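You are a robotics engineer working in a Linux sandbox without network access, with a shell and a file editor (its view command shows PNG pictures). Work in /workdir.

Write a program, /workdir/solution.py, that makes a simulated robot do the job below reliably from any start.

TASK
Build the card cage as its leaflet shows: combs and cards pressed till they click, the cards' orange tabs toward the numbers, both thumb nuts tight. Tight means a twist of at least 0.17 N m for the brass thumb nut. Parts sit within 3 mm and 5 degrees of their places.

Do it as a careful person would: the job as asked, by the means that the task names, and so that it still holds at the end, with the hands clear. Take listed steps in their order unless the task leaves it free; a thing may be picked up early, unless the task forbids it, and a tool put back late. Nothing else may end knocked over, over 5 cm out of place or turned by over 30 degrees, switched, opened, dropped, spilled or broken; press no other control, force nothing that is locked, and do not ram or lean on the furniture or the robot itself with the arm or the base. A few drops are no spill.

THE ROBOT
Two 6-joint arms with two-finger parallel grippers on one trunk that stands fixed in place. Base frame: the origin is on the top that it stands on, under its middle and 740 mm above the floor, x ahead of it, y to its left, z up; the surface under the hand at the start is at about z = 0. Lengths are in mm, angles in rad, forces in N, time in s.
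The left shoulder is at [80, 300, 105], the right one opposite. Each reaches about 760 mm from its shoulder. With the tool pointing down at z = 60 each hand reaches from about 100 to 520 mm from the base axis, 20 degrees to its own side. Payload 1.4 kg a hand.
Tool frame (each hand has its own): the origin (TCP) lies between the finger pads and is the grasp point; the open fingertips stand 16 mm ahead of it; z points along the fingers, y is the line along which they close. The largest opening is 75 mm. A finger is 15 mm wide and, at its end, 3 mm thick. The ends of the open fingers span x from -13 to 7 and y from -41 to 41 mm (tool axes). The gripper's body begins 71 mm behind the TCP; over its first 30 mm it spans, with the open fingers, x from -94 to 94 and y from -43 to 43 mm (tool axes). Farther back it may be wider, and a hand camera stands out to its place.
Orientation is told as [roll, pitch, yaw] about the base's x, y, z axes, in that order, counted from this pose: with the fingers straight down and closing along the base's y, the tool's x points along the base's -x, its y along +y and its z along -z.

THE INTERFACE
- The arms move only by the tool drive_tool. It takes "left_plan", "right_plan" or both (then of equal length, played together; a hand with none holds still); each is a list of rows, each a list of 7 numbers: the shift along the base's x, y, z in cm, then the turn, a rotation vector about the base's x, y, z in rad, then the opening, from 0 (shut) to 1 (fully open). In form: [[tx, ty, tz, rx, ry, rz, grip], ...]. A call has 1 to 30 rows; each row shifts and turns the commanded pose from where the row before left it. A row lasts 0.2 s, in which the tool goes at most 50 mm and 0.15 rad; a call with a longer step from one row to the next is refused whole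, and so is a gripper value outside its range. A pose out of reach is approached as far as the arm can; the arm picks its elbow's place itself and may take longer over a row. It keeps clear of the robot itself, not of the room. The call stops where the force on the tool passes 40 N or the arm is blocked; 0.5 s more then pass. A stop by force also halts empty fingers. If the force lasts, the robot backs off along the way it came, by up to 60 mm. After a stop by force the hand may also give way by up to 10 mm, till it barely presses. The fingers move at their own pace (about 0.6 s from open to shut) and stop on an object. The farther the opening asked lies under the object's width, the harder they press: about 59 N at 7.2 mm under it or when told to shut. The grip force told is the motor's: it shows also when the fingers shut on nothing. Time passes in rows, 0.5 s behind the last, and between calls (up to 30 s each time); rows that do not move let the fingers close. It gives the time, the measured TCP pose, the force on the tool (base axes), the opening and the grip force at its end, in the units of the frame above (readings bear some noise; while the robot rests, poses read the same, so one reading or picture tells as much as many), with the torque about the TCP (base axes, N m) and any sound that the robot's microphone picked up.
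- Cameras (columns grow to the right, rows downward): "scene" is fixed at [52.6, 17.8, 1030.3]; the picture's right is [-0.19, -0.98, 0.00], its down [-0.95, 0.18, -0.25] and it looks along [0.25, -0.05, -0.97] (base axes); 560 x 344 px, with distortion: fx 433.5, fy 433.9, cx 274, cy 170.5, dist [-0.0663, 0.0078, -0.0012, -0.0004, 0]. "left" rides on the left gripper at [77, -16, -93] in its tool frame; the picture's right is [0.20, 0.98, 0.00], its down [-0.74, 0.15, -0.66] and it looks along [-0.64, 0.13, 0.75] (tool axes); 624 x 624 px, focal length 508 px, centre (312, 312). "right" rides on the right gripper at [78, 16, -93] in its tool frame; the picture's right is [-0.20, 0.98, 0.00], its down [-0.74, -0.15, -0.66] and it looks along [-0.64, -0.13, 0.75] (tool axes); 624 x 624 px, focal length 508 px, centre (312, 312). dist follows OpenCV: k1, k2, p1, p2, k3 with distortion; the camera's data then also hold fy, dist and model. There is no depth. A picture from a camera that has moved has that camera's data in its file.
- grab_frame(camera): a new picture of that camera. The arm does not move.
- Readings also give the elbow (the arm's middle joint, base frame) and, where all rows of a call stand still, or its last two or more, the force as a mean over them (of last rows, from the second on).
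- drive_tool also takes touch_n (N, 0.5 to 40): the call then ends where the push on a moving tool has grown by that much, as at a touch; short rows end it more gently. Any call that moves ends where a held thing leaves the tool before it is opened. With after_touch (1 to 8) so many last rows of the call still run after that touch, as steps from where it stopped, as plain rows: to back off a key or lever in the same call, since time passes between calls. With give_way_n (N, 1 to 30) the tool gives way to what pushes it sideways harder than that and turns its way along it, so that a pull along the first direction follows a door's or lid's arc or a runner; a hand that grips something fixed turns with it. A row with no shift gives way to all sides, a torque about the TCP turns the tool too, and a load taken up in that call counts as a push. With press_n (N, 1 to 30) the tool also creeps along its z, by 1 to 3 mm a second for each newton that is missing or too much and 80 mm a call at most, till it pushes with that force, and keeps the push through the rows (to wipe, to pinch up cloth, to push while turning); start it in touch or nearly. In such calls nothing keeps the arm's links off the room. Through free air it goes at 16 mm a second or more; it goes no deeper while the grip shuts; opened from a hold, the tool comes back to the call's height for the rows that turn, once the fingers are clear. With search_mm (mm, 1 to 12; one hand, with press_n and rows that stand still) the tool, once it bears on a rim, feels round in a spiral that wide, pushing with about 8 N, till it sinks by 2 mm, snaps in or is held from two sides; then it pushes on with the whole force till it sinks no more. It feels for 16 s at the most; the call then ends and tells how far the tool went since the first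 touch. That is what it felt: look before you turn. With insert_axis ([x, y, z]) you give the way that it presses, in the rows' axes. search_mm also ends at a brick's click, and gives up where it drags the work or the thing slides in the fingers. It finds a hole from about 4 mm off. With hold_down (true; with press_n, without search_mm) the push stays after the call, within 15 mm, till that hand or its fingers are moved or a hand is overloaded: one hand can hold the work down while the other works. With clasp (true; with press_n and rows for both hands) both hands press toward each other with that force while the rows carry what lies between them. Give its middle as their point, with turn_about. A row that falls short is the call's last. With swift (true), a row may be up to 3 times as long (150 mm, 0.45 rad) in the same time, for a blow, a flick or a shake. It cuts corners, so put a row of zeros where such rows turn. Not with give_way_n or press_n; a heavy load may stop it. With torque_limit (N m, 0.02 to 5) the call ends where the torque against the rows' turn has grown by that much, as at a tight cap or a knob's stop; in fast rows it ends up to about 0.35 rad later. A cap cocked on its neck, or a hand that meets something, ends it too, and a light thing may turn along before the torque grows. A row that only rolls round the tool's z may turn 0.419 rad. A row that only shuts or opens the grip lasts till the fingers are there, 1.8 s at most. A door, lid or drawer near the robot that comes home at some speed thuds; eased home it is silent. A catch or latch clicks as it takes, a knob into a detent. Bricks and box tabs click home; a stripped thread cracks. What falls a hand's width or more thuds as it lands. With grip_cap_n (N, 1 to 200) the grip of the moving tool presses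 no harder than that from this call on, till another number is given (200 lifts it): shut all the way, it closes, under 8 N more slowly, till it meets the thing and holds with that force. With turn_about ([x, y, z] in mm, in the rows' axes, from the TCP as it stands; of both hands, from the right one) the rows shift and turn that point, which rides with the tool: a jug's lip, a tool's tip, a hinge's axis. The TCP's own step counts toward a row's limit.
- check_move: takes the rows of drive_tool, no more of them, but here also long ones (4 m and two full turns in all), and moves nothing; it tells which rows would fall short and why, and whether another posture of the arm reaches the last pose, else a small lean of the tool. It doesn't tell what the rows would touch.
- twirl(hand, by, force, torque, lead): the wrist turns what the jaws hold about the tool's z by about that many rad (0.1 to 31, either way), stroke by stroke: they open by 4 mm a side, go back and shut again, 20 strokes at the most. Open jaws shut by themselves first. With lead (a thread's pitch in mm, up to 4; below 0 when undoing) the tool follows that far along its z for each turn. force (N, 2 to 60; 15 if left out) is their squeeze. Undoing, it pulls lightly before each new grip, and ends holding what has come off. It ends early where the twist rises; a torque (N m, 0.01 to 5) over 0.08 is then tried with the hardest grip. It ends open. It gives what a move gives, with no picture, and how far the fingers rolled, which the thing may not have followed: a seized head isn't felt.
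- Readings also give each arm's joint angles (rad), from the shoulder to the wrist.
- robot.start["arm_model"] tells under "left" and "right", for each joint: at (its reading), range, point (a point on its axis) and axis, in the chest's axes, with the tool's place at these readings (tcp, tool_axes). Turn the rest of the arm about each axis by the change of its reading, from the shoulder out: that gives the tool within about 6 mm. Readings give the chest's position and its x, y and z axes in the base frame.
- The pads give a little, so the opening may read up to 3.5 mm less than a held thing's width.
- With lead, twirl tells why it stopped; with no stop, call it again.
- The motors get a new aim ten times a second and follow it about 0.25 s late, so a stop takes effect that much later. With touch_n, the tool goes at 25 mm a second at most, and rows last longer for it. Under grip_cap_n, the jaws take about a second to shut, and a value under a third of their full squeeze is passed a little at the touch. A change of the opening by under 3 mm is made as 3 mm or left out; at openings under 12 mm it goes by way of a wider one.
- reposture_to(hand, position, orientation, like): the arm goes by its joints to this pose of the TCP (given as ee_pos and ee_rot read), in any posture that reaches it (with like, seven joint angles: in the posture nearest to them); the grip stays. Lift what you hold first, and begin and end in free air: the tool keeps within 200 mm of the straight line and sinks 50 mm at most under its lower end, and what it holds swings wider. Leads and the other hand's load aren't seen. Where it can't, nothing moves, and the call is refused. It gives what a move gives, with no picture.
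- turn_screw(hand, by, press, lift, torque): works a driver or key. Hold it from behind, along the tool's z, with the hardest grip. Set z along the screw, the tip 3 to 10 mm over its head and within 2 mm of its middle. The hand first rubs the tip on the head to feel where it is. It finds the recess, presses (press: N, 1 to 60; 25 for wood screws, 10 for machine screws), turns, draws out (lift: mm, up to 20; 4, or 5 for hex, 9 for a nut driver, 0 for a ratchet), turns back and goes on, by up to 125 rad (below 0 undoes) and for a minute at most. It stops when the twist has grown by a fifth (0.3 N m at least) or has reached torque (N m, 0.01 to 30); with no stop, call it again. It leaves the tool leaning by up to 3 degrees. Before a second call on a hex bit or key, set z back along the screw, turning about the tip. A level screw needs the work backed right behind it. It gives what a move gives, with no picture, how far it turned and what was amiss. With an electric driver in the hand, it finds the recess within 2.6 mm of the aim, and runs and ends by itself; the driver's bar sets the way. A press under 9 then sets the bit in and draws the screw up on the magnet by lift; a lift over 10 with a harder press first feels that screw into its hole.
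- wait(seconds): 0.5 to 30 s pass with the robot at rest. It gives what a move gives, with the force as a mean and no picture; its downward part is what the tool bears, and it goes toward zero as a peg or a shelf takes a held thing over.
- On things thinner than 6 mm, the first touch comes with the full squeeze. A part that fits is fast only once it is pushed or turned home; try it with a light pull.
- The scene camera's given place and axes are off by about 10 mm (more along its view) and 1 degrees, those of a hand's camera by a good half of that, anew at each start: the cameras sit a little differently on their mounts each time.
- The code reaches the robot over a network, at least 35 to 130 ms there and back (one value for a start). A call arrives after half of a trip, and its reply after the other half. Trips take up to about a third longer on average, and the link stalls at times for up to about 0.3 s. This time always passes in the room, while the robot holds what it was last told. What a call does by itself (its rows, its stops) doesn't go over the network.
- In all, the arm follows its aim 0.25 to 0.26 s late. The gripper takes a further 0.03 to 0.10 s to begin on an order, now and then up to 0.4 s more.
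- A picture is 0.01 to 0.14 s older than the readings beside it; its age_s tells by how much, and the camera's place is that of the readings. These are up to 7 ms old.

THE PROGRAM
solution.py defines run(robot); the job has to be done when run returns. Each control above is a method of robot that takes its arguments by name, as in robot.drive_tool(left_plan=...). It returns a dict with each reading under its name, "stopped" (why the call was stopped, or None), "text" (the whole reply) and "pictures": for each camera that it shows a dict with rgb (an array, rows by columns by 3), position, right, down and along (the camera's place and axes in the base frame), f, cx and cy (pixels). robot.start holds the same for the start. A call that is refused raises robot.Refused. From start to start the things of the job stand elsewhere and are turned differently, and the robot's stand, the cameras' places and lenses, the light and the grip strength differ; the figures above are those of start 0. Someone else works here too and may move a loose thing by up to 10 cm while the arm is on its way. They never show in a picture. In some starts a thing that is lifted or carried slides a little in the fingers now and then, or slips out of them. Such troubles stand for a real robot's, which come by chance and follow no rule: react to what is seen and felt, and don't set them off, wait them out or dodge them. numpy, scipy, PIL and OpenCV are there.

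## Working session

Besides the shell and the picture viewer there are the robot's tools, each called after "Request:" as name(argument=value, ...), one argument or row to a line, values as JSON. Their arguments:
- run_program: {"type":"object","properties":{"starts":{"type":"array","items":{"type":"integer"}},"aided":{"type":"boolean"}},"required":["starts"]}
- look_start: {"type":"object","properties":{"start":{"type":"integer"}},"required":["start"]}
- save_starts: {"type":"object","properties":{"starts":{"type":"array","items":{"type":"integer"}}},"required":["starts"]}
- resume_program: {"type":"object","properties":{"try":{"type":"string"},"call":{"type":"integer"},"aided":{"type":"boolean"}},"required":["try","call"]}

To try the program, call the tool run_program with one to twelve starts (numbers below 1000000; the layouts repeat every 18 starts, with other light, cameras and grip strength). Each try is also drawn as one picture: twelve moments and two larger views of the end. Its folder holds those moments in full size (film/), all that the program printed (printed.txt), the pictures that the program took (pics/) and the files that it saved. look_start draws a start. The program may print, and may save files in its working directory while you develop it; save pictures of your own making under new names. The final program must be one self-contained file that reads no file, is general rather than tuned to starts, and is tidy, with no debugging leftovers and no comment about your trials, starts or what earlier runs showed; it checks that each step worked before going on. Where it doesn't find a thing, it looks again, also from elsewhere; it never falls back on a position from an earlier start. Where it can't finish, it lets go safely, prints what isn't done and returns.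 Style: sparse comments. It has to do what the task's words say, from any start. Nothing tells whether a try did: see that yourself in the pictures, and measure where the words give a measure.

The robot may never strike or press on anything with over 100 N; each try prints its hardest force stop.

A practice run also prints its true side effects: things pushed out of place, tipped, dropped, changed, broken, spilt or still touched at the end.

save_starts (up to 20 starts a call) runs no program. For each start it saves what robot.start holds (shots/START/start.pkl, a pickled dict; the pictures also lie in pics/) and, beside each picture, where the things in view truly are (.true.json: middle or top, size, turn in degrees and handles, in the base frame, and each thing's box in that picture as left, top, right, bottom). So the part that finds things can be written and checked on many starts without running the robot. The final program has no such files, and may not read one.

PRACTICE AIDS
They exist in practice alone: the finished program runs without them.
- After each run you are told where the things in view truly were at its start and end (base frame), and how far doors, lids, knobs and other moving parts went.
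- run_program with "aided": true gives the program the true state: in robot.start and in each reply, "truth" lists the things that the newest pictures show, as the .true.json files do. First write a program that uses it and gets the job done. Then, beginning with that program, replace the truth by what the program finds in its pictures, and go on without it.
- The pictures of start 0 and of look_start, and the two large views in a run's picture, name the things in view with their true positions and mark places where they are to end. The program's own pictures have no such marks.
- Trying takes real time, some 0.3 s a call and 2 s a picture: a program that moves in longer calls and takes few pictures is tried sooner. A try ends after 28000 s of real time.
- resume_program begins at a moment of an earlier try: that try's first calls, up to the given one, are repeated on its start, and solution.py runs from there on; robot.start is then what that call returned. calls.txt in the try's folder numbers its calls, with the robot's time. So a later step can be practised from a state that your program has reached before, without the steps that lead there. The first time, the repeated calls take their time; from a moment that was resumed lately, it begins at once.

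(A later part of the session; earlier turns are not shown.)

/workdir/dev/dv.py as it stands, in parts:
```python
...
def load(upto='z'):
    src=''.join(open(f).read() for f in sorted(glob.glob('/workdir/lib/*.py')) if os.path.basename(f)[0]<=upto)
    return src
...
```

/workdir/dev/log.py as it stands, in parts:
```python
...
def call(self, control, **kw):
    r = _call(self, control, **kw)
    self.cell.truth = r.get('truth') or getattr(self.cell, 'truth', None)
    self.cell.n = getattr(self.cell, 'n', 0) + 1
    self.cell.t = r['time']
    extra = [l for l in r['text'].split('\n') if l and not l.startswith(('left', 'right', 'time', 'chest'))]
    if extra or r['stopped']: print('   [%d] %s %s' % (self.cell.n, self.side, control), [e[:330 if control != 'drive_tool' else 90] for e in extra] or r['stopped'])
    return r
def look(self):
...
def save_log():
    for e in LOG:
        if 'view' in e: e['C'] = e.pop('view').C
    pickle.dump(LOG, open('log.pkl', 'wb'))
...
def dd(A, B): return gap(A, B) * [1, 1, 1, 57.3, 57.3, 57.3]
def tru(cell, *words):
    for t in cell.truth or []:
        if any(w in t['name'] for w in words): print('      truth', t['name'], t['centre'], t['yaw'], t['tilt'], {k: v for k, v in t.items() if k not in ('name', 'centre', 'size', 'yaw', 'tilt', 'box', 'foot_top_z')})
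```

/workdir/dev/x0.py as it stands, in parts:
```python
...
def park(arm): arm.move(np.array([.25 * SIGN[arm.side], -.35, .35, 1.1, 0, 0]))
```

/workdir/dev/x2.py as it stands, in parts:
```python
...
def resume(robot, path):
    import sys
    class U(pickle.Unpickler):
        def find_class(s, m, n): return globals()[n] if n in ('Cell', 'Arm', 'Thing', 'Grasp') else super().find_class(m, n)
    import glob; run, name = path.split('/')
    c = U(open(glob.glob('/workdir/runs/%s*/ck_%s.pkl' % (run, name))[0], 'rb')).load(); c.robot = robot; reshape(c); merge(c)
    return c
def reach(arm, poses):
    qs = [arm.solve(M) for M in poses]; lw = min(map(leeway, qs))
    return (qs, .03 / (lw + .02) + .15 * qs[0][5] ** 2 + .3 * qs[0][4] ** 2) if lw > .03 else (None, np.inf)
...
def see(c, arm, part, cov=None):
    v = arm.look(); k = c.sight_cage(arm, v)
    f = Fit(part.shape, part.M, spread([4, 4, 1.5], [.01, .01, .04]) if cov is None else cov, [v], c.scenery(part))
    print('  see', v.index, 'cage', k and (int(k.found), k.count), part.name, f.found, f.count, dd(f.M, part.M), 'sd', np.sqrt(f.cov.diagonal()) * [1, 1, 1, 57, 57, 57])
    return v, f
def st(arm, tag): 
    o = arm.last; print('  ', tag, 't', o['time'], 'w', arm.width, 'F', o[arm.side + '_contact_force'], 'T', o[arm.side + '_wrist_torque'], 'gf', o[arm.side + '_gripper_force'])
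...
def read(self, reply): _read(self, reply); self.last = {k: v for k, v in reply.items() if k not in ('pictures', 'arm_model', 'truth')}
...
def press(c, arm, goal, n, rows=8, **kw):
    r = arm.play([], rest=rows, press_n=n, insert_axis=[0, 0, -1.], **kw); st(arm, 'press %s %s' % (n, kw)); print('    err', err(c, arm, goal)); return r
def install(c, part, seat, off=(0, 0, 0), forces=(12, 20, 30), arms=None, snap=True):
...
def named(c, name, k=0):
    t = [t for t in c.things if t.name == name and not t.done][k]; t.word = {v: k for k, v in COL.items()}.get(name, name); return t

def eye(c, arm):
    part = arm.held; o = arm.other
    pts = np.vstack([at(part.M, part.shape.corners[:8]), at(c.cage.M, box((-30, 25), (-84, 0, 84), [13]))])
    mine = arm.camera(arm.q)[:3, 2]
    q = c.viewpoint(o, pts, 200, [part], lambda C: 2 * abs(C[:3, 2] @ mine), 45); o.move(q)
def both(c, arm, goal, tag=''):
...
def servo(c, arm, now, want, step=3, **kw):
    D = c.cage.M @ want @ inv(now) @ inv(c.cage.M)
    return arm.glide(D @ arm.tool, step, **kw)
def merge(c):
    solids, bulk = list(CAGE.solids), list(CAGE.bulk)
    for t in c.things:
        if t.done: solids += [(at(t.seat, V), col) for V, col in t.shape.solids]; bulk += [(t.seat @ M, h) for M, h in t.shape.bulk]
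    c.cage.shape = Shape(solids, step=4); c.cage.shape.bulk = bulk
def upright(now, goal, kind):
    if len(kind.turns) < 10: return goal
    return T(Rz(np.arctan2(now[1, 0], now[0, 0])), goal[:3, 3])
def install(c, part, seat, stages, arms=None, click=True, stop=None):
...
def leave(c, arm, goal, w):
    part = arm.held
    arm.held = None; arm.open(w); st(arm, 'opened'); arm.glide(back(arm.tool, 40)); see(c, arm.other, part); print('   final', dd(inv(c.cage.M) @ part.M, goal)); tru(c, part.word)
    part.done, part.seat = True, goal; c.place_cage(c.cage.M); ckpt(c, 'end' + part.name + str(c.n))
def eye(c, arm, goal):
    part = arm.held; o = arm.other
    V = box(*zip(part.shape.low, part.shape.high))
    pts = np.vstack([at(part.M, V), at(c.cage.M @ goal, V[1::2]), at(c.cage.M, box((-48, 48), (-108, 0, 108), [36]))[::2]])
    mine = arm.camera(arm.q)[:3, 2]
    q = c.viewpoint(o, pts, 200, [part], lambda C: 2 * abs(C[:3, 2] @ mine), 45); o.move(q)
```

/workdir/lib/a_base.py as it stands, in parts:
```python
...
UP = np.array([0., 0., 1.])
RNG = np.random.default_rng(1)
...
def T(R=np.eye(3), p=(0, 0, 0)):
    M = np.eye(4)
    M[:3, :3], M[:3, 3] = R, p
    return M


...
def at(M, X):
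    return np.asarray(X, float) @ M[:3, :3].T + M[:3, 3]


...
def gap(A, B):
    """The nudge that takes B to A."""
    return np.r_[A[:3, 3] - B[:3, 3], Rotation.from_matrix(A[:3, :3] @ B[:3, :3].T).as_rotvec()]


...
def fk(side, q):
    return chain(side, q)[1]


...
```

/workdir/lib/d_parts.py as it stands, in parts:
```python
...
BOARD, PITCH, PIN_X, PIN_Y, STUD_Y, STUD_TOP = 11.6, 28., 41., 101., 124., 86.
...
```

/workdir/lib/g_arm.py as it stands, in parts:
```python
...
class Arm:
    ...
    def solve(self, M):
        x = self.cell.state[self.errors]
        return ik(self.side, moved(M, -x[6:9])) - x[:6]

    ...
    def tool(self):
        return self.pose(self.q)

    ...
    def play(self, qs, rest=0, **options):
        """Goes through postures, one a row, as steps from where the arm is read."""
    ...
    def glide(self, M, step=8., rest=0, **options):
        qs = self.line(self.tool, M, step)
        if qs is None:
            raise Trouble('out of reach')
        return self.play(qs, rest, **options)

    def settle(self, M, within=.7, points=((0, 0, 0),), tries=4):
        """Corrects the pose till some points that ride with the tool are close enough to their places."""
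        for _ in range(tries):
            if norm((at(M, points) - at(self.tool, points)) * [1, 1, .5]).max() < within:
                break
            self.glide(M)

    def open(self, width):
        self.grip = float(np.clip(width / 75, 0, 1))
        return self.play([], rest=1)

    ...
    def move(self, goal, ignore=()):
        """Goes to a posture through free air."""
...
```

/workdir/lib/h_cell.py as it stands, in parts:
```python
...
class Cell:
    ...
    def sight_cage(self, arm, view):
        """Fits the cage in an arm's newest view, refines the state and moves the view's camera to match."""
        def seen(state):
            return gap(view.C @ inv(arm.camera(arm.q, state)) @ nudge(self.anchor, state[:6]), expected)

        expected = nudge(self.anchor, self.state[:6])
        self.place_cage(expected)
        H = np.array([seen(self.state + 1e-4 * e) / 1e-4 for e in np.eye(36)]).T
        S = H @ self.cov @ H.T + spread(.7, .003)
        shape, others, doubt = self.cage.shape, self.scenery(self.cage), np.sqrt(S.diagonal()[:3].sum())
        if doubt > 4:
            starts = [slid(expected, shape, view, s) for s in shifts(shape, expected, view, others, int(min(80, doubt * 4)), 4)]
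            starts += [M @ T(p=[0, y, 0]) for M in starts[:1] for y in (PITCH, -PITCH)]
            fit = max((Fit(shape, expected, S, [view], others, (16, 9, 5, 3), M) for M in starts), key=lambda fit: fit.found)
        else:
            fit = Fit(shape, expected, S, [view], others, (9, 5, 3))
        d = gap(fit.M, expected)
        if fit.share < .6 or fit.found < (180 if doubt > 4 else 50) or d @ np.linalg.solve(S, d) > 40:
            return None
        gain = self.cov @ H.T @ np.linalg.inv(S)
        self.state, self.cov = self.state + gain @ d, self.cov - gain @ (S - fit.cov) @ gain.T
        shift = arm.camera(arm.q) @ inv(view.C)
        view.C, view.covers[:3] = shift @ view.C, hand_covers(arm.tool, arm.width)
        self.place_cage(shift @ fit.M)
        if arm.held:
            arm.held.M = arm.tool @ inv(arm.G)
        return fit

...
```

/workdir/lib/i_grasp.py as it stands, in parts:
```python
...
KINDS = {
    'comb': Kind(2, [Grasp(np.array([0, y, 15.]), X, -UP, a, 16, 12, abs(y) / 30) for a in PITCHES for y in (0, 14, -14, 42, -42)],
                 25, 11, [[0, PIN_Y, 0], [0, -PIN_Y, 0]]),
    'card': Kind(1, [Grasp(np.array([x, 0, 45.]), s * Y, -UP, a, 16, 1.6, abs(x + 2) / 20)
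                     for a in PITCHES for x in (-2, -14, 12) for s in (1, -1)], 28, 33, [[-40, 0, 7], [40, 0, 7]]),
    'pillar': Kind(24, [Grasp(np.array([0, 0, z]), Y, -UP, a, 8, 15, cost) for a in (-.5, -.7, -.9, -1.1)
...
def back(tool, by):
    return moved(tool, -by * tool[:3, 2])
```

View /workdir/tmp/a.png

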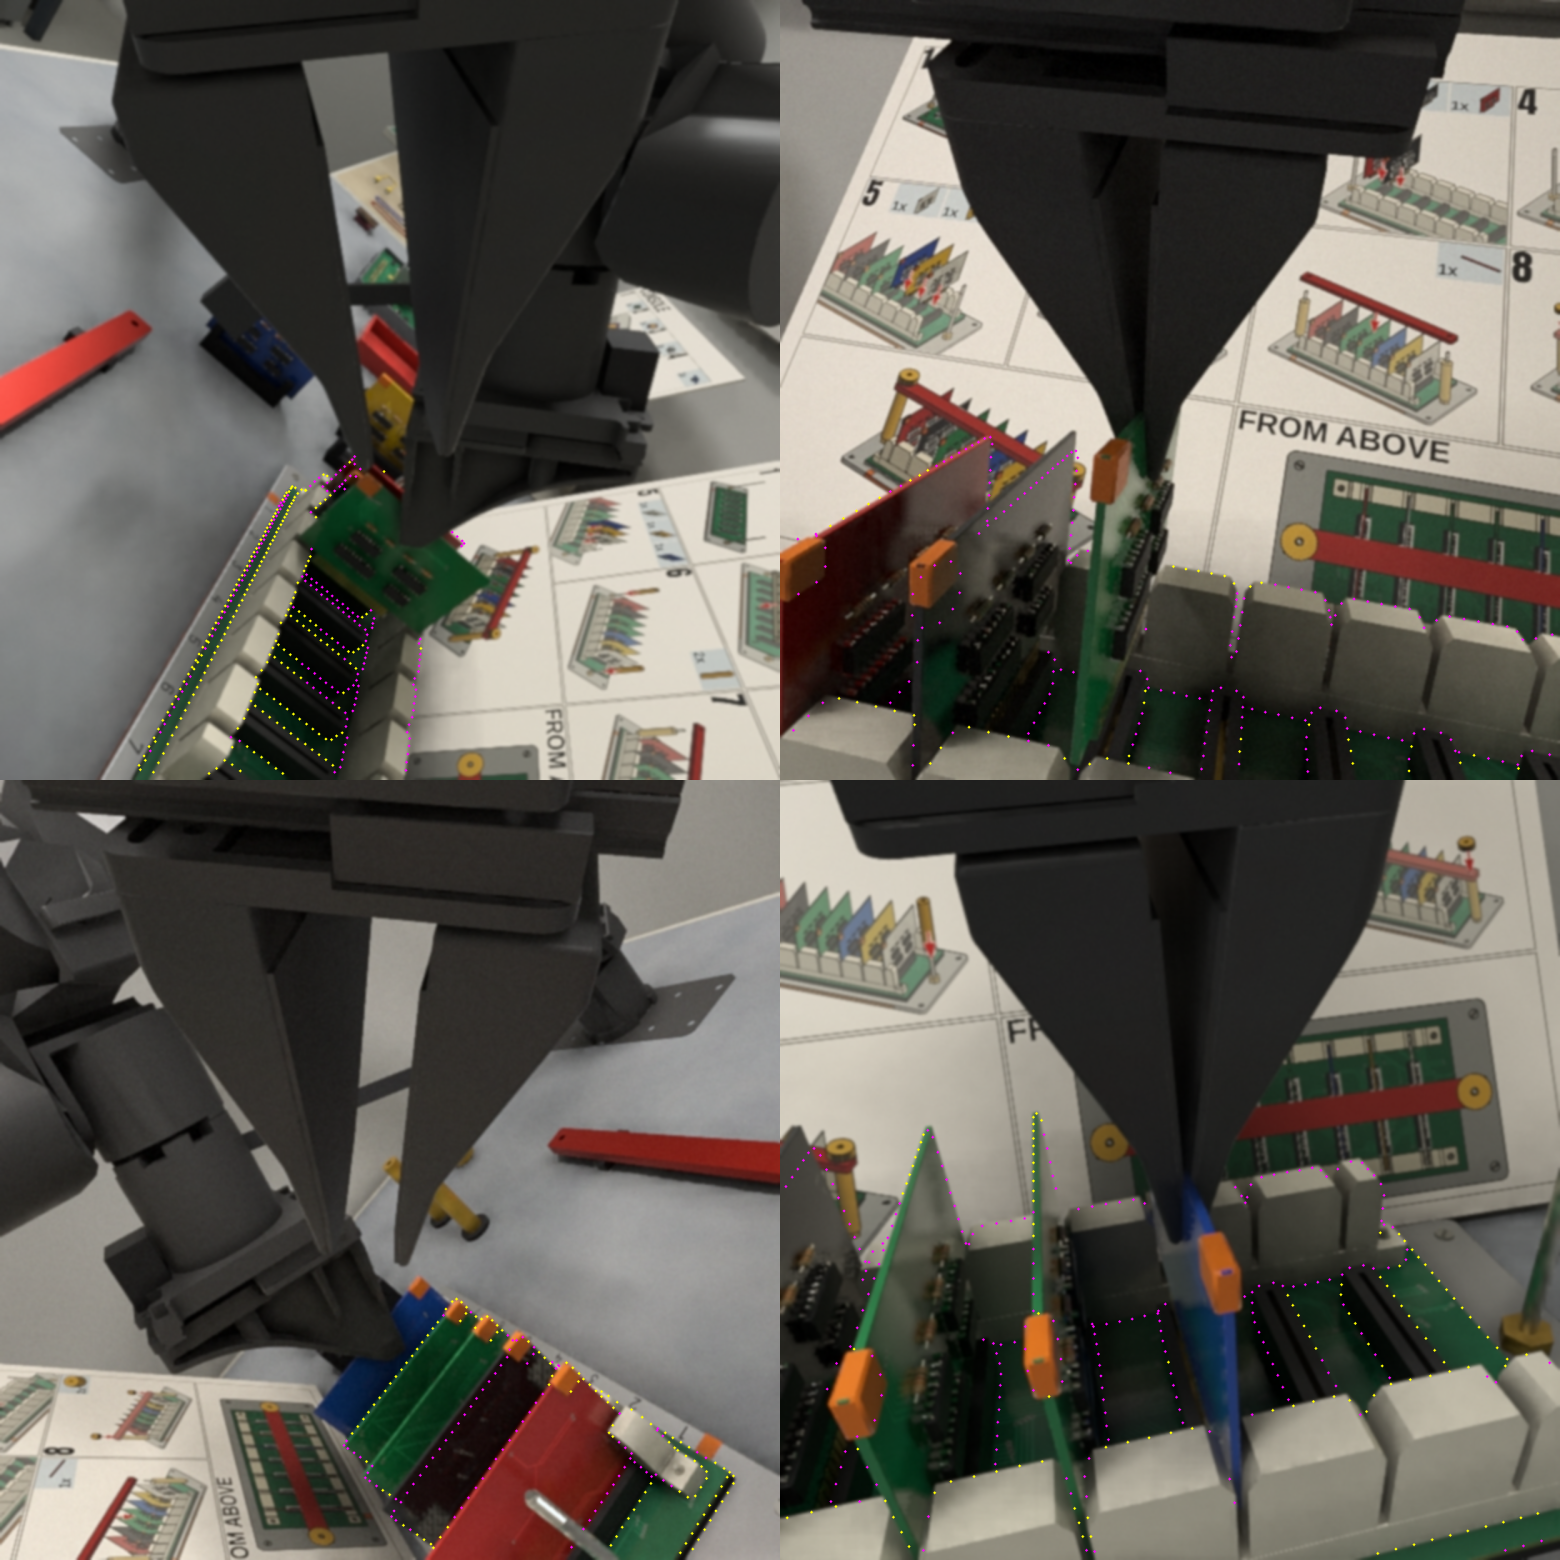

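```bash
cd /workdir
sed -n 355,362p runs/012_start0/calls.txt; head -3 runs/012_start0/calls.txt
cat > dev/x1.py <<'E'
def run(robot):
    c = resume(robot, '012/hoveryellow324'); arm = c.arms[1]
    for a in c.arms: a.read(robot.start)
    D = []; off = np.zeros(6)
    st(arm, 'start')
    for k in range(40):
        new = RNG.normal(0, 1, 6) * [3, 3, 2, .012, .012, .012]; d = new - off; off = new
        r = arm.call('drive_tool', right_plan=[[*(d[:3] / 10), *d[3:], 0], [0] * 7, [0] * 7, [0] * 7])
        D.append(dict(d=d, M=arm.reading, q=arm.q, F=r['right_contact_force'], T=r['right_wrist_torque'], stopped=r['stopped']))
    pickle.dump(D, open('k.pkl', 'wb'))
E
./mk dev/log.py dev/x0.py dev/x2.py dev/x1.py; grep -n "press 12 {} t 396" -B3 runs/012_start0/printed.txt | cut -c1-100
```

```text
355 394.1 s drive_tool
356 394.2 s grab_frame
357 394.3 s grab_frame
358 396.2 s drive_tool
359 397.9 s drive_tool
360 399.7 s drive_tool
361 400.7 s drive_tool
362 402.8 s drive_tool
1 2.0 s drive_tool
2 2.0 s grab_frame
3 4.9 s drive_tool
227-   touch t 394.1 w 0.5 F [-1.3, -0.5, 1.9] T [0.04, 0.0, -0.12] gf 58.9
228-  both | touch | 105 | None | None | 12/77 [-0.38  0.05  4.55  0.38 -0.27 -0.52] | 35/46 [-0.6  
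229-      truth sound card [417.0, -167.0, 55.0] -89.0 1 {}
230:   press 12 {} t 396.2 w 0.5 F [-7.0, -0.2, 8.7] T [0.01, 0.09, -0.07] gf 58.9
```

Request:
resume_program(
  try="012_start0",
  call=358,
  aided=true,
)

```text
start 0: the program ran to its end; ended at 450 s after 40 calls; force stops 0; side effects: cage card5 is still touched; picture: runs/013_start0/film.png
truly, at the start (base frame, mm): spacer pillar middle [303.0, -270.0, 38.0], turned -90.0 degrees; spacer pillar middle [303.0, -325.0, 38.0], turned -90.0 degrees; locking bar middle [217.0, -104.0, 13.0], turned -90.0 degrees; guide comb middle [302.0, -95.0, 18.0], turned -85.0 degrees; guide comb middle [262.0, -112.0, 18.0], turned -90.0 degrees; power card middle [418.0, -391.0, 37.0], turned -90.0 degrees; processor card middle [418.0, 79.0, 37.0], turned -90.0 degrees; memory card middle [418.0, 169.0, 37.0], turned -90.0 degrees; memory card middle [418.0, -301.0, 37.0], turned -90.0 degrees; video card middle [288.0, 89.0, 37.0], turned -90.0 degrees; sound card middle [418.0, 124.0, 37.0], turned -90.0 degrees; port card middle [418.0, -346.0, 37.0], turned -90.0 degrees; brass thumb nut middle [240.0, -363.0, 7.0], turned 34.0 degrees; brass thumb nut middle [137.0, -63.0, 7.0], turned 86.0 degrees; scrap tray middle [398.0, 315.0, 11.0], turned -90.0 degrees; cooling fan middle [374.0, 530.0, 62.0], turned -90.0 degrees
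truly, at the end (base frame, mm): locking bar middle [217.0, -104.0, 13.0], turned -90.0 degrees; guide comb middle [459.0, -110.0, 30.0], turned -90.0 degrees; guide comb middle [377.0, -110.0, 30.0], turned -90.0 degrees; memory card middle [418.0, -83.0, 49.0], turned -90.0 degrees; memory card middle [418.0, -111.0, 49.0], turned -90.0 degrees; video card middle [419.0, -139.0, 49.0], turned -90.0 degrees; sound card middle [418.0, -167.0, 52.0], turned -90.0 degrees; port card middle [418.0, -346.0, 37.0], turned -90.0 degrees; brass thumb nut middle [137.0, -63.0, 7.0], turned 86.0 degrees; leaflet middle [583.0, -101.0, 133.0], turned -93.0 degrees; scrap tray middle [398.0, 315.0, 11.0], turned -90.0 degrees
   start t 396.2 w 0.5 F [-7.5, -0.4, 8.9] T [0.03, 0.05, -0.09] gf 59.5
```

```bash
cd /workdir && cat > dev/t12.py <<'E'
exec(open('/workdir/dev/dv.py').read())
D=pickle.load(open(glob.glob('runs/013*/k.pkl')[0],'rb'))
def jac(q): 
    M=fk('right',q); return np.array([gap(fk('right',q+1e-5*e),M)/1e-5 for e in np.eye(6)]).T
S=np.diag([1e-3]*3+[1]*3)
off=np.cumsum([d['d'] for d in D],0)
tau=[];E=[];Q=[]
for d,o in zip(D,off):
    J=jac(d['q']); tau.append((S@J).T@np.r_[d['F'],d['T']])
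    E.append(np.linalg.solve(J,o-gap(d['M'],D[0]['M']))); Q.append(d['q'])
tau,E,Q=map(np.array,(tau,E,Q))
for i in range(6):
    A=np.c_[E[:,i],np.ones(len(E))]; k,res=np.linalg.lstsq(A,tau[:,i],rcond=None)[:2]
    print(i,k,np.sqrt(res/len(E)),tau[:,i].std(),E[:,i].std(),Q[:,i].std())
print(np.array([np.r_[o,gap(d['M'],D[0]['M']),d['F'],d['T']] for d,o in zip(D,off)])[:14]*np.r_[[1,1,1,57,57,57]*2,[1]*6])
E
python3 dev/t12.py
```

```text
0 [-102.96    1.48] [0.42] 0.5372505966943707 0.003282312124884679 0.009582053917382491
1 [-215.45   -0.32] [1.15] 1.6375074061755939 0.005410041165298791 0.009068123372480807
2 [-120.34   -3.52] [0.68] 0.9024339510290447 0.004913853500431793 0.014494599118826628
3 [-15.72   0.46] [0.39] 0.44560895411880685 0.013653390509564083 0.0171073882113338
4 [-7.16 -0.17] [0.15] 0.1615898292767815 0.008362799468228271 0.01638070669756092
5 [-8.65  0.09] [0.07] 0.11140388592640725 0.010333094548643005 0.0048723537748174605
[[  1.04   2.46   0.66  -0.89   0.62   0.31   0.     0.     0.     0.     0.     0.    -6.1   -1.2    7.2    0.04   0.02  -0.17]
 [ -1.61   1.74   0.73   0.2    0.02   0.37  -0.5   -0.4   -0.2    0.52  -0.55   0.19  -2.5    0.9    7.     0.01   0.14  -0.14]
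 [ -2.21  -0.49  -0.96   0.41   0.03  -0.2   -0.6   -1.3   -0.3    0.93  -0.76  -0.04  -4.2    0.9    8.2   -0.03   0.17  -0.03]
 [ -2.35  -0.77   0.02  -0.19   0.89   0.69  -0.1   -1.1    0.1    0.91  -0.13   0.24  -5.    -0.4    3.9    0.02  -0.06  -0.16]
 [ -8.13  -5.67  -0.35  -0.29   0.15   0.15  -1.5   -1.8   -0.1    1.8   -1.65   0.12   4.3    2.    -0.5   -0.08  -0.12  -0.28]
 [  6.35  -3.34  -0.76   1.4    0.44   0.45   1.4   -3.    -1.3    2.63   0.87   0.11 -13.3    0.8   18.1   -0.17   0.34  -0.48]
 [ -1.54  -4.94   0.33   0.07  -0.84  -0.47  -0.7   -2.3   -0.7    2.03  -1.19  -0.16  -3.7    0.7    4.5   -0.06   0.1   -0.25]
 [ -0.22  -2.83  -0.2    0.07   0.02  -0.35  -0.1   -2.    -0.6    1.5   -0.52  -0.17  -6.9   -0.5    8.     0.     0.19  -0.06]
 [  1.78   2.67   0.64  -0.56   0.5   -0.34   0.5    0.3   -0.5   -0.39   0.32  -0.3   -8.    -2.5   11.6    0.04   0.19  -0.17]
 [  2.64  -3.22   1.83  -0.01  -0.85  -0.21   0.2   -2.3   -0.6    1.46  -0.52   0.08  -5.7    1.1    8.1   -0.08   0.21  -0.2 ]
 [  0.16   0.82  -1.96  -0.76   0.14  -0.32  -0.2   -0.7   -1.1    0.14  -0.39  -0.11 -10.3   -1.3   14.     0.01   0.12  -0.1 ]
 [  0.71   2.28  -3.3    0.17   0.84  -0.2    0.    -0.8   -1.3    0.49   0.02  -0.04 -11.9   -0.6   15.9   -0.03   0.25  -0.11]
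 [ -2.43   2.26   0.51   0.61  -0.24  -1.01  -0.8    0.3   -0.3    0.61  -0.77  -0.36   0.6   -0.6    4.7   -0.03   0.02   0.  ]
 [ -0.33  -1.34   1.55   0.13  -1.12  -0.82  -0.5   -1.3   -0.6    0.9   -1.16  -0.59  -3.5    0.5    4.1   -0.01   0.09  -0.01]]
```

```bash
cd /workdir && cat > dev/x1.py <<'E'
STIFF = np.array([110., 150, 110, 13, 9, 9])
def jac(arm):
    M = fk(arm.side, arm.q); return np.array([gap(fk(arm.side, arm.q + 1e-5 * e), M) / 1e-5 for e in np.eye(6)]).T * np.r_[[1e-3] * 3, 1, 1, 1][:, None]
def run(robot):
    c = resume(robot, '012/hoveryellow324'); arm = c.arms[1]
    for a in c.arms: a.read(robot.start)
    st(arm, 'start'); M0 = arm.reading; total = np.zeros(6)
    for n in (9, 9, 13, 17, 20, 23, 26, 29, 32, 34, 15, 5, 0, 0):
        F = n * UP; r = (at(arm.held.M, [-4, 0, 0]) - arm.tool[:3, 3]) / 1e3
        w = np.r_[F, np.cross(r, F)] - np.r_[arm.last['right_contact_force'], arm.last['right_wrist_torque']]
        dq = -(jac(arm).T @ w) / STIFF * .8; total += dq
        o = arm.play([arm.q + dq * k / 3 for k in (1, 2, 3)], rest=3); st(arm, n); print('     ', dd(arm.reading, M0), total, o.get('heard'))
    v = arm.look(); arm.held.word = 'sound'; tru(c, 'sound')
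E
./mk dev/log.py dev/x0.py dev/x2.py dev/x1.py
```

```text
(no output)
```

Request:
resume_program(
  try="012_start0",
  call=358,
  aided=true,
)

```text
start 0: the program ran to its end; ended at 420 s after 15 calls; force stops 2, the hardest at 60 N; side effects: cage card5 is still touched; picture: runs/014_start0/film.png
truly, at the start (base frame, mm): spacer pillar middle [303.0, -270.0, 38.0], turned -90.0 degrees; spacer pillar middle [303.0, -325.0, 38.0], turned -90.0 degrees; locking bar middle [217.0, -104.0, 13.0], turned -90.0 degrees; guide comb middle [302.0, -95.0, 18.0], turned -85.0 degrees; guide comb middle [262.0, -112.0, 18.0], turned -90.0 degrees; power card middle [418.0, -391.0, 37.0], turned -90.0 degrees; processor card middle [418.0, 79.0, 37.0], turned -90.0 degrees; memory card middle [418.0, 169.0, 37.0], turned -90.0 degrees; memory card middle [418.0, -301.0, 37.0], turned -90.0 degrees; video card middle [288.0, 89.0, 37.0], turned -90.0 degrees; sound card middle [418.0, 124.0, 37.0], turned -90.0 degrees; port card middle [418.0, -346.0, 37.0], turned -90.0 degrees; brass thumb nut middle [240.0, -363.0, 7.0], turned 34.0 degrees; brass thumb nut middle [137.0, -63.0, 7.0], turned 86.0 degrees; scrap tray middle [398.0, 315.0, 11.0], turned -90.0 degrees; cooling fan middle [374.0, 530.0, 62.0], turned -90.0 degrees
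truly, at the end (base frame, mm): spacer pillar middle [303.0, -270.0, 38.0], turned -90.0 degrees; spacer pillar middle [303.0, -325.0, 38.0], turned -90.0 degrees; locking bar middle [217.0, -104.0, 13.0], turned -90.0 degrees; guide comb middle [459.0, -110.0, 30.0], turned -90.0 degrees; guide comb middle [377.0, -110.0, 30.0], turned -90.0 degrees; power card middle [418.0, -27.0, 49.0], turned -90.0 degrees; processor card middle [418.0, -55.0, 54.0], turned -90.0 degrees; memory card middle [418.0, -83.0, 49.0], turned -90.0 degrees; memory card middle [418.0, -111.0, 49.0], turned -90.0 degrees; video card middle [419.0, -139.0, 49.0], turned -90.0 degrees; sound card middle [416.0, -167.0, 51.0], turned -90.0 degrees; port card middle [418.0, -346.0, 37.0], turned -90.0 degrees; brass thumb nut middle [137.0, -63.0, 7.0], turned 86.0 degrees; leaflet middle [583.0, -101.0, 133.0], turned -93.0 degrees; scrap tray middle [398.0, 315.0, 11.0], turned -90.0 degrees
.5 w 0.5 F [-2.3, -0.4, 16.3] T [-0.02, 0.13, -0.04] gf 59.2
      [-3.9  -0.1  -7.7  -0.49  0.78  0.08] [0.01 0.01 0.03 0.14 0.04 0.01] snap
   17 t 403.3 w 0.5 F [0.0, 0.3, 19.6] T [-0.04, 0.15, 0.0] gf 59.3
      [ -6.3   -1.1  -13.1   -0.9    1.39   0.24] [0.01 0.01 0.04 0.19 0.05 0.01] None
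   20 t 405.0 w 0.5 F [-2.1, -0.7, 26.3] T [-0.03, 0.23, -0.08] gf 59.2
      [ -6.4   -1.2  -13.4   -1.12   1.61   0.33] [0.01 0.01 0.04 0.21 0.06 0.01] None
   23 t 406.8 w 0.5 F [-3.5, -1.1, 26.7] T [-0.03, 0.19, -0.05] gf 58.8
      [ -6.1   -1.8  -14.    -1.27   1.94   0.33] [0.01 0.01 0.04 0.24 0.06 0.01] None
   26 t 408.5 w 0.5 F [-6.9, -2.2, 38.7] T [0.01, -0.18, -0.01] gf 59.2
      [ -5.6   -2.1  -16.2   -1.72   1.8    0.41] [0.01 0.01 0.05 0.3  0.07 0.01] None
   29 t 410.3 w 0.5 F [3.2, 1.5, 23.3] T [0.07, -0.24, 0.03] gf 58.9
      [ -5.3   -2.6  -14.9   -2.     1.61   0.07] [ 0.01 -0.    0.04  0.33  0.04  0.  ] None
   [333] right drive_tool ['stops so far: 1, the hardest at 52 N', 'stopped in row 3 (right hand): the force on the tool passed its limit at 52 N (the reading']
   32 t 411.3 w 0.5 F [-10.9, -2.2, 17.2] T [0.1, 0.06, -0.11] gf 58.8
      [ 1.1   0.9  -6.   -1.1  -0.91 -0.21] [0.01 0.01 0.05 0.34 0.08 0.01] None
   [334] right drive_tool ['stops so far: 2, the hardest at 60 N', 'stopped in row 4 (right hand): the force on the tool passed its limit at 60 N (the reading']
   34 t 412.5 w 0.5 F [-13.4, -1.5, 13.8] T [0.11, -0.51, -0.04] gf 58.6
      [ 1.8   0.7  -6.1  -1.12 -1.94 -0.31] [0.01 0.05 0.12 0.63 0.16 0.02] None
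   [335] right drive_tool ['stops so far: 2, the hardest at 60 N']
   15 t 414.3 w 0.5 F [-6.6, -1.1, 23.2] T [0.05, -0.19, -0.02] gf 59.0
      [ -2.9   -0.8  -13.9   -2.04  -0.74  -0.05] [0.02 0.05 0.15 0.77 0.19 0.02] None
   [336] right drive_tool ['stops so far: 2, the hardest at 60 N']
   5 t 416.0 w 0.5 F [14.4, 3.8, -12.3] T [0.11, -0.52, 0.07] gf 59.1
      [-3.5   1.3  -1.9  -0.38 -1.62 -0.5 ] [0.03 0.02 0.12 0.71 0.15 0.02] None
   [337] right drive_tool ['stops so far: 2, the hardest at 60 N']
   0 t 417.8 w 0.5 F [1.9, -1.1, -3.7] T [-0.01, -0.08, -0.04] gf 58.8
      [-2.5   2.7  -1.9   0.12 -1.31 -0.49] [0.02 0.03 0.12 0.59 0.17 0.04] None
   [338] right drive_tool ['stops so far: 2, the hardest at 60 N']
   0 t 419.5 w 0.5 F [-0.9, -0.5, 3.1] T [-0.02, 0.12, 0.02] gf 58.6
      [-2.4   1.5  -2.8  -0.08 -1.26 -0.69] [0.02 0.04 0.12 0.6  0.15 0.04] None
      truth sound card [416.0, -167.0, 51.0] -90.0 3 {}
```

```bash
cd /workdir && cat runs/014*/printed.txt | cut -c1-200
```

```text
   start t 396.2 w 0.5 F [-7.5, -0.4, 8.9] T [0.03, 0.05, -0.09] gf 59.5
   9 t 398.0 w 0.5 F [-3.2, -0.6, 14.2] T [-0.02, -0.15, -0.07] gf 58.7
      [-2.    1.4  -1.8  -0.32  0.62  0.35] [0.01 0.   0.02 0.1  0.03 0.01] None
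   9 t 399.8 w 0.5 F [1.2, 0.9, 4.5] T [0.05, -0.17, -0.02] gf 59.1
      [-1.3   0.7  -0.9  -0.18  0.28  0.07] [ 0.01 -0.01  0.01  0.09  0.01  0.01] None
   [327] right drive_tool ['heard: snap']
   13 t 401.5 w 0.5 F [-2.3, -0.4, 16.3] T [-0.02, 0.13, -0.04] gf 59.2
      [-3.9  -0.1  -7.7  -0.49  0.78  0.08] [0.01 0.01 0.03 0.14 0.04 0.01] snap
   17 t 403.3 w 0.5 F [0.0, 0.3, 19.6] T [-0.04, 0.15, 0.0] gf 59.3
      [ -6.3   -1.1  -13.1   -0.9    1.39   0.24] [0.01 0.01 0.04 0.19 0.05 0.01] None
   20 t 405.0 w 0.5 F [-2.1, -0.7, 26.3] T [-0.03, 0.23, -0.08] gf 59.2
      [ -6.4   -1.2  -13.4   -1.12   1.61   0.33] [0.01 0.01 0.04 0.21 0.06 0.01] None
   23 t 406.8 w 0.5 F [-3.5, -1.1, 26.7] T [-0.03, 0.19, -0.05] gf 58.8
      [ -6.1   -1.8  -14.    -1.27   1.94   0.33] [0.01 0.01 0.04 0.24 0.06 0.01] None
   26 t 408.5 w 0.5 F [-6.9, -2.2, 38.7] T [0.01, -0.18, -0.01] gf 59.2
      [ -5.6   -2.1  -16.2   -1.72   1.8    0.41] [0.01 0.01 0.05 0.3  0.07 0.01] None
   29 t 410.3 w 0.5 F [3.2, 1.5, 23.3] T [0.07, -0.24, 0.03] gf 58.9
      [ -5.3   -2.6  -14.9   -2.     1.61   0.07] [ 0.01 -0.    0.04  0.33  0.04  0.  ] None
   [333] right drive_tool ['stops so far: 1, the hardest at 52 N', 'stopped in row 3 (right hand): the force on the tool passed its limit at 52 N (the reading']
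   32 t 411.3 w 0.5 F [-10.9, -2.2, 17.2] T [0.1, 0.06, -0.11] gf 58.8
      [ 1.1   0.9  -6.   -1.1  -0.91 -0.21] [0.01 0.01 0.05 0.34 0.08 0.01] None
   [334] right drive_tool ['stops so far: 2, the hardest at 60 N', 'stopped in row 4 (right hand): the force on the tool passed its limit at 60 N (the reading']
   34 t 412.5 w 0.5 F [-13.4, -1.5, 13.8] T [0.11, -0.51, -0.04] gf 58.6
      [ 1.8   0.7  -6.1  -1.12 -1.94 -0.31] [0.01 0.05 0.12 0.63 0.16 0.02] None
   [335] right drive_tool ['stops so far: 2, the hardest at 60 N']
   15 t 414.3 w 0.5 F [-6.6, -1.1, 23.2] T [0.05, -0.19, -0.02] gf 59.0
      [ -2.9   -0.8  -13.9   -2.04  -0.74  -0.05] [0.02 0.05 0.15 0.77 0.19 0.02] None
   [336] right drive_tool ['stops so far: 2, the hardest at 60 N']
   5 t 416.0 w 0.5 F [14.4, 3.8, -12.3] T [0.11, -0.52, 0.07] gf 59.1
      [-3.5   1.3  -1.9  -0.38 -1.62 -0.5 ] [0.03 0.02 0.12 0.71 0.15 0.02] None
   [337] right drive_tool ['stops so far: 2, the hardest at 60 N']
   0 t 417.8 w 0.5 F [1.9, -1.1, -3.7] T [-0.01, -0.08, -0.04] gf 58.8
      [-2.5   2.7  -1.9   0.12 -1.31 -0.49] [0.02 0.03 0.12 0.59 0.17 0.04] None
   [338] right drive_tool ['stops so far: 2, the hardest at 60 N']
   0 t 419.5 w 0.5 F [-0.9, -0.5, 3.1] T [-0.02, 0.12, 0.02] gf 58.6
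      [-2.4   1.5  -2.8  -0.08 -1.26 -0.69] [0.02 0.04 0.12 0.6  0.15 0.04] None
      truth sound card [416.0, -167.0, 51.0] -90.0 3 {}
```

```bash
cd /workdir
sed -i 's/if fit.share < .6 or fit.found/if fit.share < .4 or fit.found/' lib/h_cell.py
cat >> dev/x2.py <<'E'
def slide(c, arm, goal, now, heights, n=5):
    for h in heights:
        goal = upright(now, goal, KINDS[arm.held.kind])
        r = servo(c, arm, now, T(p=[0, 0, h]) @ goal, 3, touch_n=n); st(arm, 'down %s' % h); now = both(c, arm, goal, 'down')
    return now
def repress(c, part):
    part.done = False; merge(c); goal = part.seat; part.M = c.cage.M @ T(p=[0, 0, 4.5]) @ goal
    for a in c.arms:
        if a.q[1] > -.2: park(a)
    opts = []
    for arm in c.arms:
        for g in KINDS[part.kind].grasps:
            M = part.M @ g.G; qs, cost = reach(arm, [M, back(M, 45)])
            if qs: opts.append((cost * .3 + g.cost, arm, g))
    _, arm, g = min(opts, key=lambda o: o[0]); M = part.M @ g.G; print('repress', arm.side, g.G[:3, 2:].T)
    arm.grip = 16 / 75; arm.move(arm.solve(back(M, 45))); see(c, arm, part); M = c.cage.M @ T(p=[0, 0, 4.5]) @ goal @ g.G
    arm.glide(back(M, 22)); arm.settle(back(M, 22)); arm.glide(back(M, 2), 6); arm.settle(M); arm.open(0); st(arm, 'shut')
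    arm.held, arm.G = part, g.G
    for n in (12, 18, 24, 30):
        r = press(c, arm, goal, n, 6)
        if r.get('heard'): break
    press(c, arm, goal, 2, 8); leave(c, arm, goal, 14)
E
cat > dev/x1.py <<'E'
def run(robot):
    try:
        c = resume(robot, '012/lowpillar442'); arm = c.arms[1]; goal = T(p=[0, -STUD_Y, 0])
        now = both(c, arm, goal); now = slide(c, arm, goal, now, (78, 60, 30, -4))
        leave(c, arm, T(p=[0, -STUD_Y, now[2, 3]]), 30)
        for name in ('black', 'yellow'): repress(c, [t for t in c.things if t.name == name][0])
        arm, goal, now = install(c, named(c, 'pillar'), T(p=[0, STUD_Y, 0]), [(STUD_TOP + 4, 1.5)], stop=True)
        now = slide(c, arm, goal, now, (78, 40, -4)); leave(c, arm, T(p=[0, STUD_Y, now[2, 3]]), 30)
        KINDS['bar'].grasps = [g for g in KINDS['bar'].grasps if 10 < abs(g.G[1, 3]) < 30]
        arm, goal, now = install(c, named(c, 'bar'), T(p=[0, 0, 70]), [(21, 1.2)], stop=True)
        now = slide(c, arm, goal, now, (10, -4)); leave(c, arm, T(p=[0, 0, now[2, 3] - 70]) @ goal, 32)
    finally: save_log()
E
./mk dev/log.py dev/x0.py dev/x2.py dev/x1.py
cat > dev/p.sh <<'E'
#!/bin/bash
cat /workdir/runs/$1*/printed.txt | grep -v "stops so far: [0-9], the hardest at [0-9]* N'\]" | sed -E 's/ +/ /g' | awk -F'|' '{ if (NF>5) print $2"|"$3"|"$4"|"$5"|"$7"|"$8; else print }' | cut -c1-${2:-230}
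E
chmod +x dev/p.sh
```

```text
(no output)
```

Request:
resume_program(
  try="012_start0",
  call=442,
  aided=true,
)

```text
start 0: the program ran to its end; ended at 627 s after 134 calls; force stops 1, the hardest at 49 N; side effects: none; picture: runs/015_start0/film.png
truly, at the start (base frame, mm): spacer pillar middle [303.0, -270.0, 38.0], turned -90.0 degrees; spacer pillar middle [303.0, -325.0, 38.0], turned -90.0 degrees; locking bar middle [217.0, -104.0, 13.0], turned -90.0 degrees; guide comb middle [302.0, -95.0, 18.0], turned -85.0 degrees; guide comb middle [262.0, -112.0, 18.0], turned -90.0 degrees; power card middle [418.0, -391.0, 37.0], turned -90.0 degrees; processor card middle [418.0, 79.0, 37.0], turned -90.0 degrees; memory card middle [418.0, 169.0, 37.0], turned -90.0 degrees; memory card middle [418.0, -301.0, 37.0], turned -90.0 degrees; video card middle [288.0, 89.0, 37.0], turned -90.0 degrees; sound card middle [418.0, 124.0, 37.0], turned -90.0 degrees; port card middle [418.0, -346.0, 37.0], turned -90.0 degrees; brass thumb nut middle [240.0, -363.0, 7.0], turned 34.0 degrees; brass thumb nut middle [137.0, -63.0, 7.0], turned 86.0 degrees; scrap tray middle [398.0, 315.0, 11.0], turned -90.0 degrees; cooling fan middle [374.0, 530.0, 62.0], turned -90.0 degrees
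truly, at the end (base frame, mm): spacer pillar middle [418.0, -234.0, 46.0], turned -82.0 degrees; spacer pillar middle [418.0, 13.0, 46.0], turned -45.0 degrees; locking bar middle [418.0, -110.0, 88.0], turned -90.0 degrees; guide comb middle [459.0, -110.0, 30.0], turned -90.0 degrees; guide comb middle [377.0, -110.0, 30.0], turned -90.0 degrees; power card middle [418.0, -27.0, 49.0], turned -90.0 degrees; processor card middle [418.0, -55.0, 54.0], turned -90.0 degrees; memory card middle [418.0, -83.0, 49.0], turned -90.0 degrees; memory card middle [418.0, -111.0, 49.0], turned -90.0 degrees; video card middle [419.0, -139.0, 49.0], turned -90.0 degrees; sound card middle [417.0, -167.0, 50.0], turned -90.0 degrees; port card middle [419.0, -195.0, 49.0], turned -90.0 degrees; brass thumb nut middle [137.0, -63.0, 7.0], turned 86.0 degrees; leaflet middle [583.0, -101.0, 133.0], turned -93.0 degrees; scrap tray middle [398.0, 315.0, 11.0], turned -90.0 degrees
42 | None | (355, 672) | 56/87 [ 0.14 -0.63 16.36  0.9   0.22  0.22] | 79/192 [-1.41  0.35 18.76 -0.27  0.56 -0.12] | 115/270 [-0.85  0.38 18.51 -0.33  0.35 -0.31]
      truth locking bar [416.0, -109.0, 105.0] -90.0 2 {}
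   [559] right drive_tool ['stops so far: 1, the hardest at 49 N']
  both | stage 21 | 44 | None | (363, 688) | 59/86 [ 2.65  0.65 18.89  1.04 -0.38  0.34] | 108/191 [ 1.48  0.13 21.37 -0.25  0.1  -0.16] | 139/269 [ 2.13 -0.07 21.05 -0.01 -0.21  0.22]
      truth locking bar [419.0, -110.0, 108.0] -90.0 2 {}
   [562] right drive_tool ['stops so far: 1, the hardest at 49 N']
  both | stage 21 | 46 | None | (359, 687) | 60/86 [ 0.53  0.64 19.04  1.03 -0.33  0.48] | 110/190 [-0.33 -0.71 21.64 -0.29  0.04 -0.11] | 137/266 [-0.12 -0.96 21.56  0.01 -0.13  0.38]
      truth locking bar [417.0, -111.0, 108.0] -90.0 2 {}
   [565] right drive_tool ['stops so far: 1, the hardest at 49 N']
  both | stage 21 | 48 | None | (357, 688) | 59/86 [ 0.84  1.29 19.69  1.14 -0.27  0.21] | 96/189 [ 0.11 -0.07 22.82 -0.11  0.16 -0.3 ] | 125/266 [ 0.24 -0.43 22.7   0.1   0.09  0.2 ]
      truth locking bar [418.0, -110.0, 109.0] -90.0 2 {}
CHECKPOINT lowbar567 call 567 time 619.5
   [568] right drive_tool ['stops so far: 1, the hardest at 49 N']
   down 10 t 621.5 w 19.2 F [2.3, 0.2, 0.1] T [0.03, 0.06, 0.07] gf 58.5
  both | down | 50 | None | (351, 633) | 52/86 [ 0.88 -0.16  5.66  0.99 -0.23  0.4 ] | 69/170 [ 0.17 -0.33  8.16 -0.18  0.11  0.11] | 117/246 [-0.43 -0.13  8.46 -0.29  0.16 -0.17]
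      truth locking bar [418.0, -110.0, 94.0] -90.0 2 {}
   [571] right drive_tool ['stops so far: 1, the hardest at 49 N', 'stopped in row 5 (right hand): the force on the tool changed by as much as was asked; the ']
   down -4 t 623.5 w 19.2 F [0.6, -0.2, 0.5] T [0.04, 0.01, 0.03] gf 59.2
  both | down | 52 | None | (342, 601) | 49/77 [ 0.95  0.3   0.21  1.38 -0.58  0.45] | 75/160 [ 0.08  0.15  3.01  0.33 -0.27  0.19] | 112/230 [-0.49  0.29  3.27  0.2  -0.14 -0.06]
      truth locking bar [418.0, -110.0, 89.0] -90.0 3 {}
   [574] right drive_tool ['stops so far: 1, the hardest at 49 N']
   opened t 624.8 w 32.2 F [0.5, 0.2, 0.1] T [0.01, 0.02, 0.01] gf 0.0
   [575] right drive_tool ['stops so far: 1, the hardest at 49 N']
  see 54 cage (342, 628) bar 86 184 [ 1.9   0.13 -2.44  0.82  0.06 -0.58] sd [1.22 0.41 0.82 0.41 0.52 0.6 ]
   final [-0.43  0.26 -0.02  0.2  -0.14 -0.06]
      truth locking bar [418.0, -110.0, 88.0] -90.0 2 {}
CHECKPOINT endbar576 call 576 time 626.6
```

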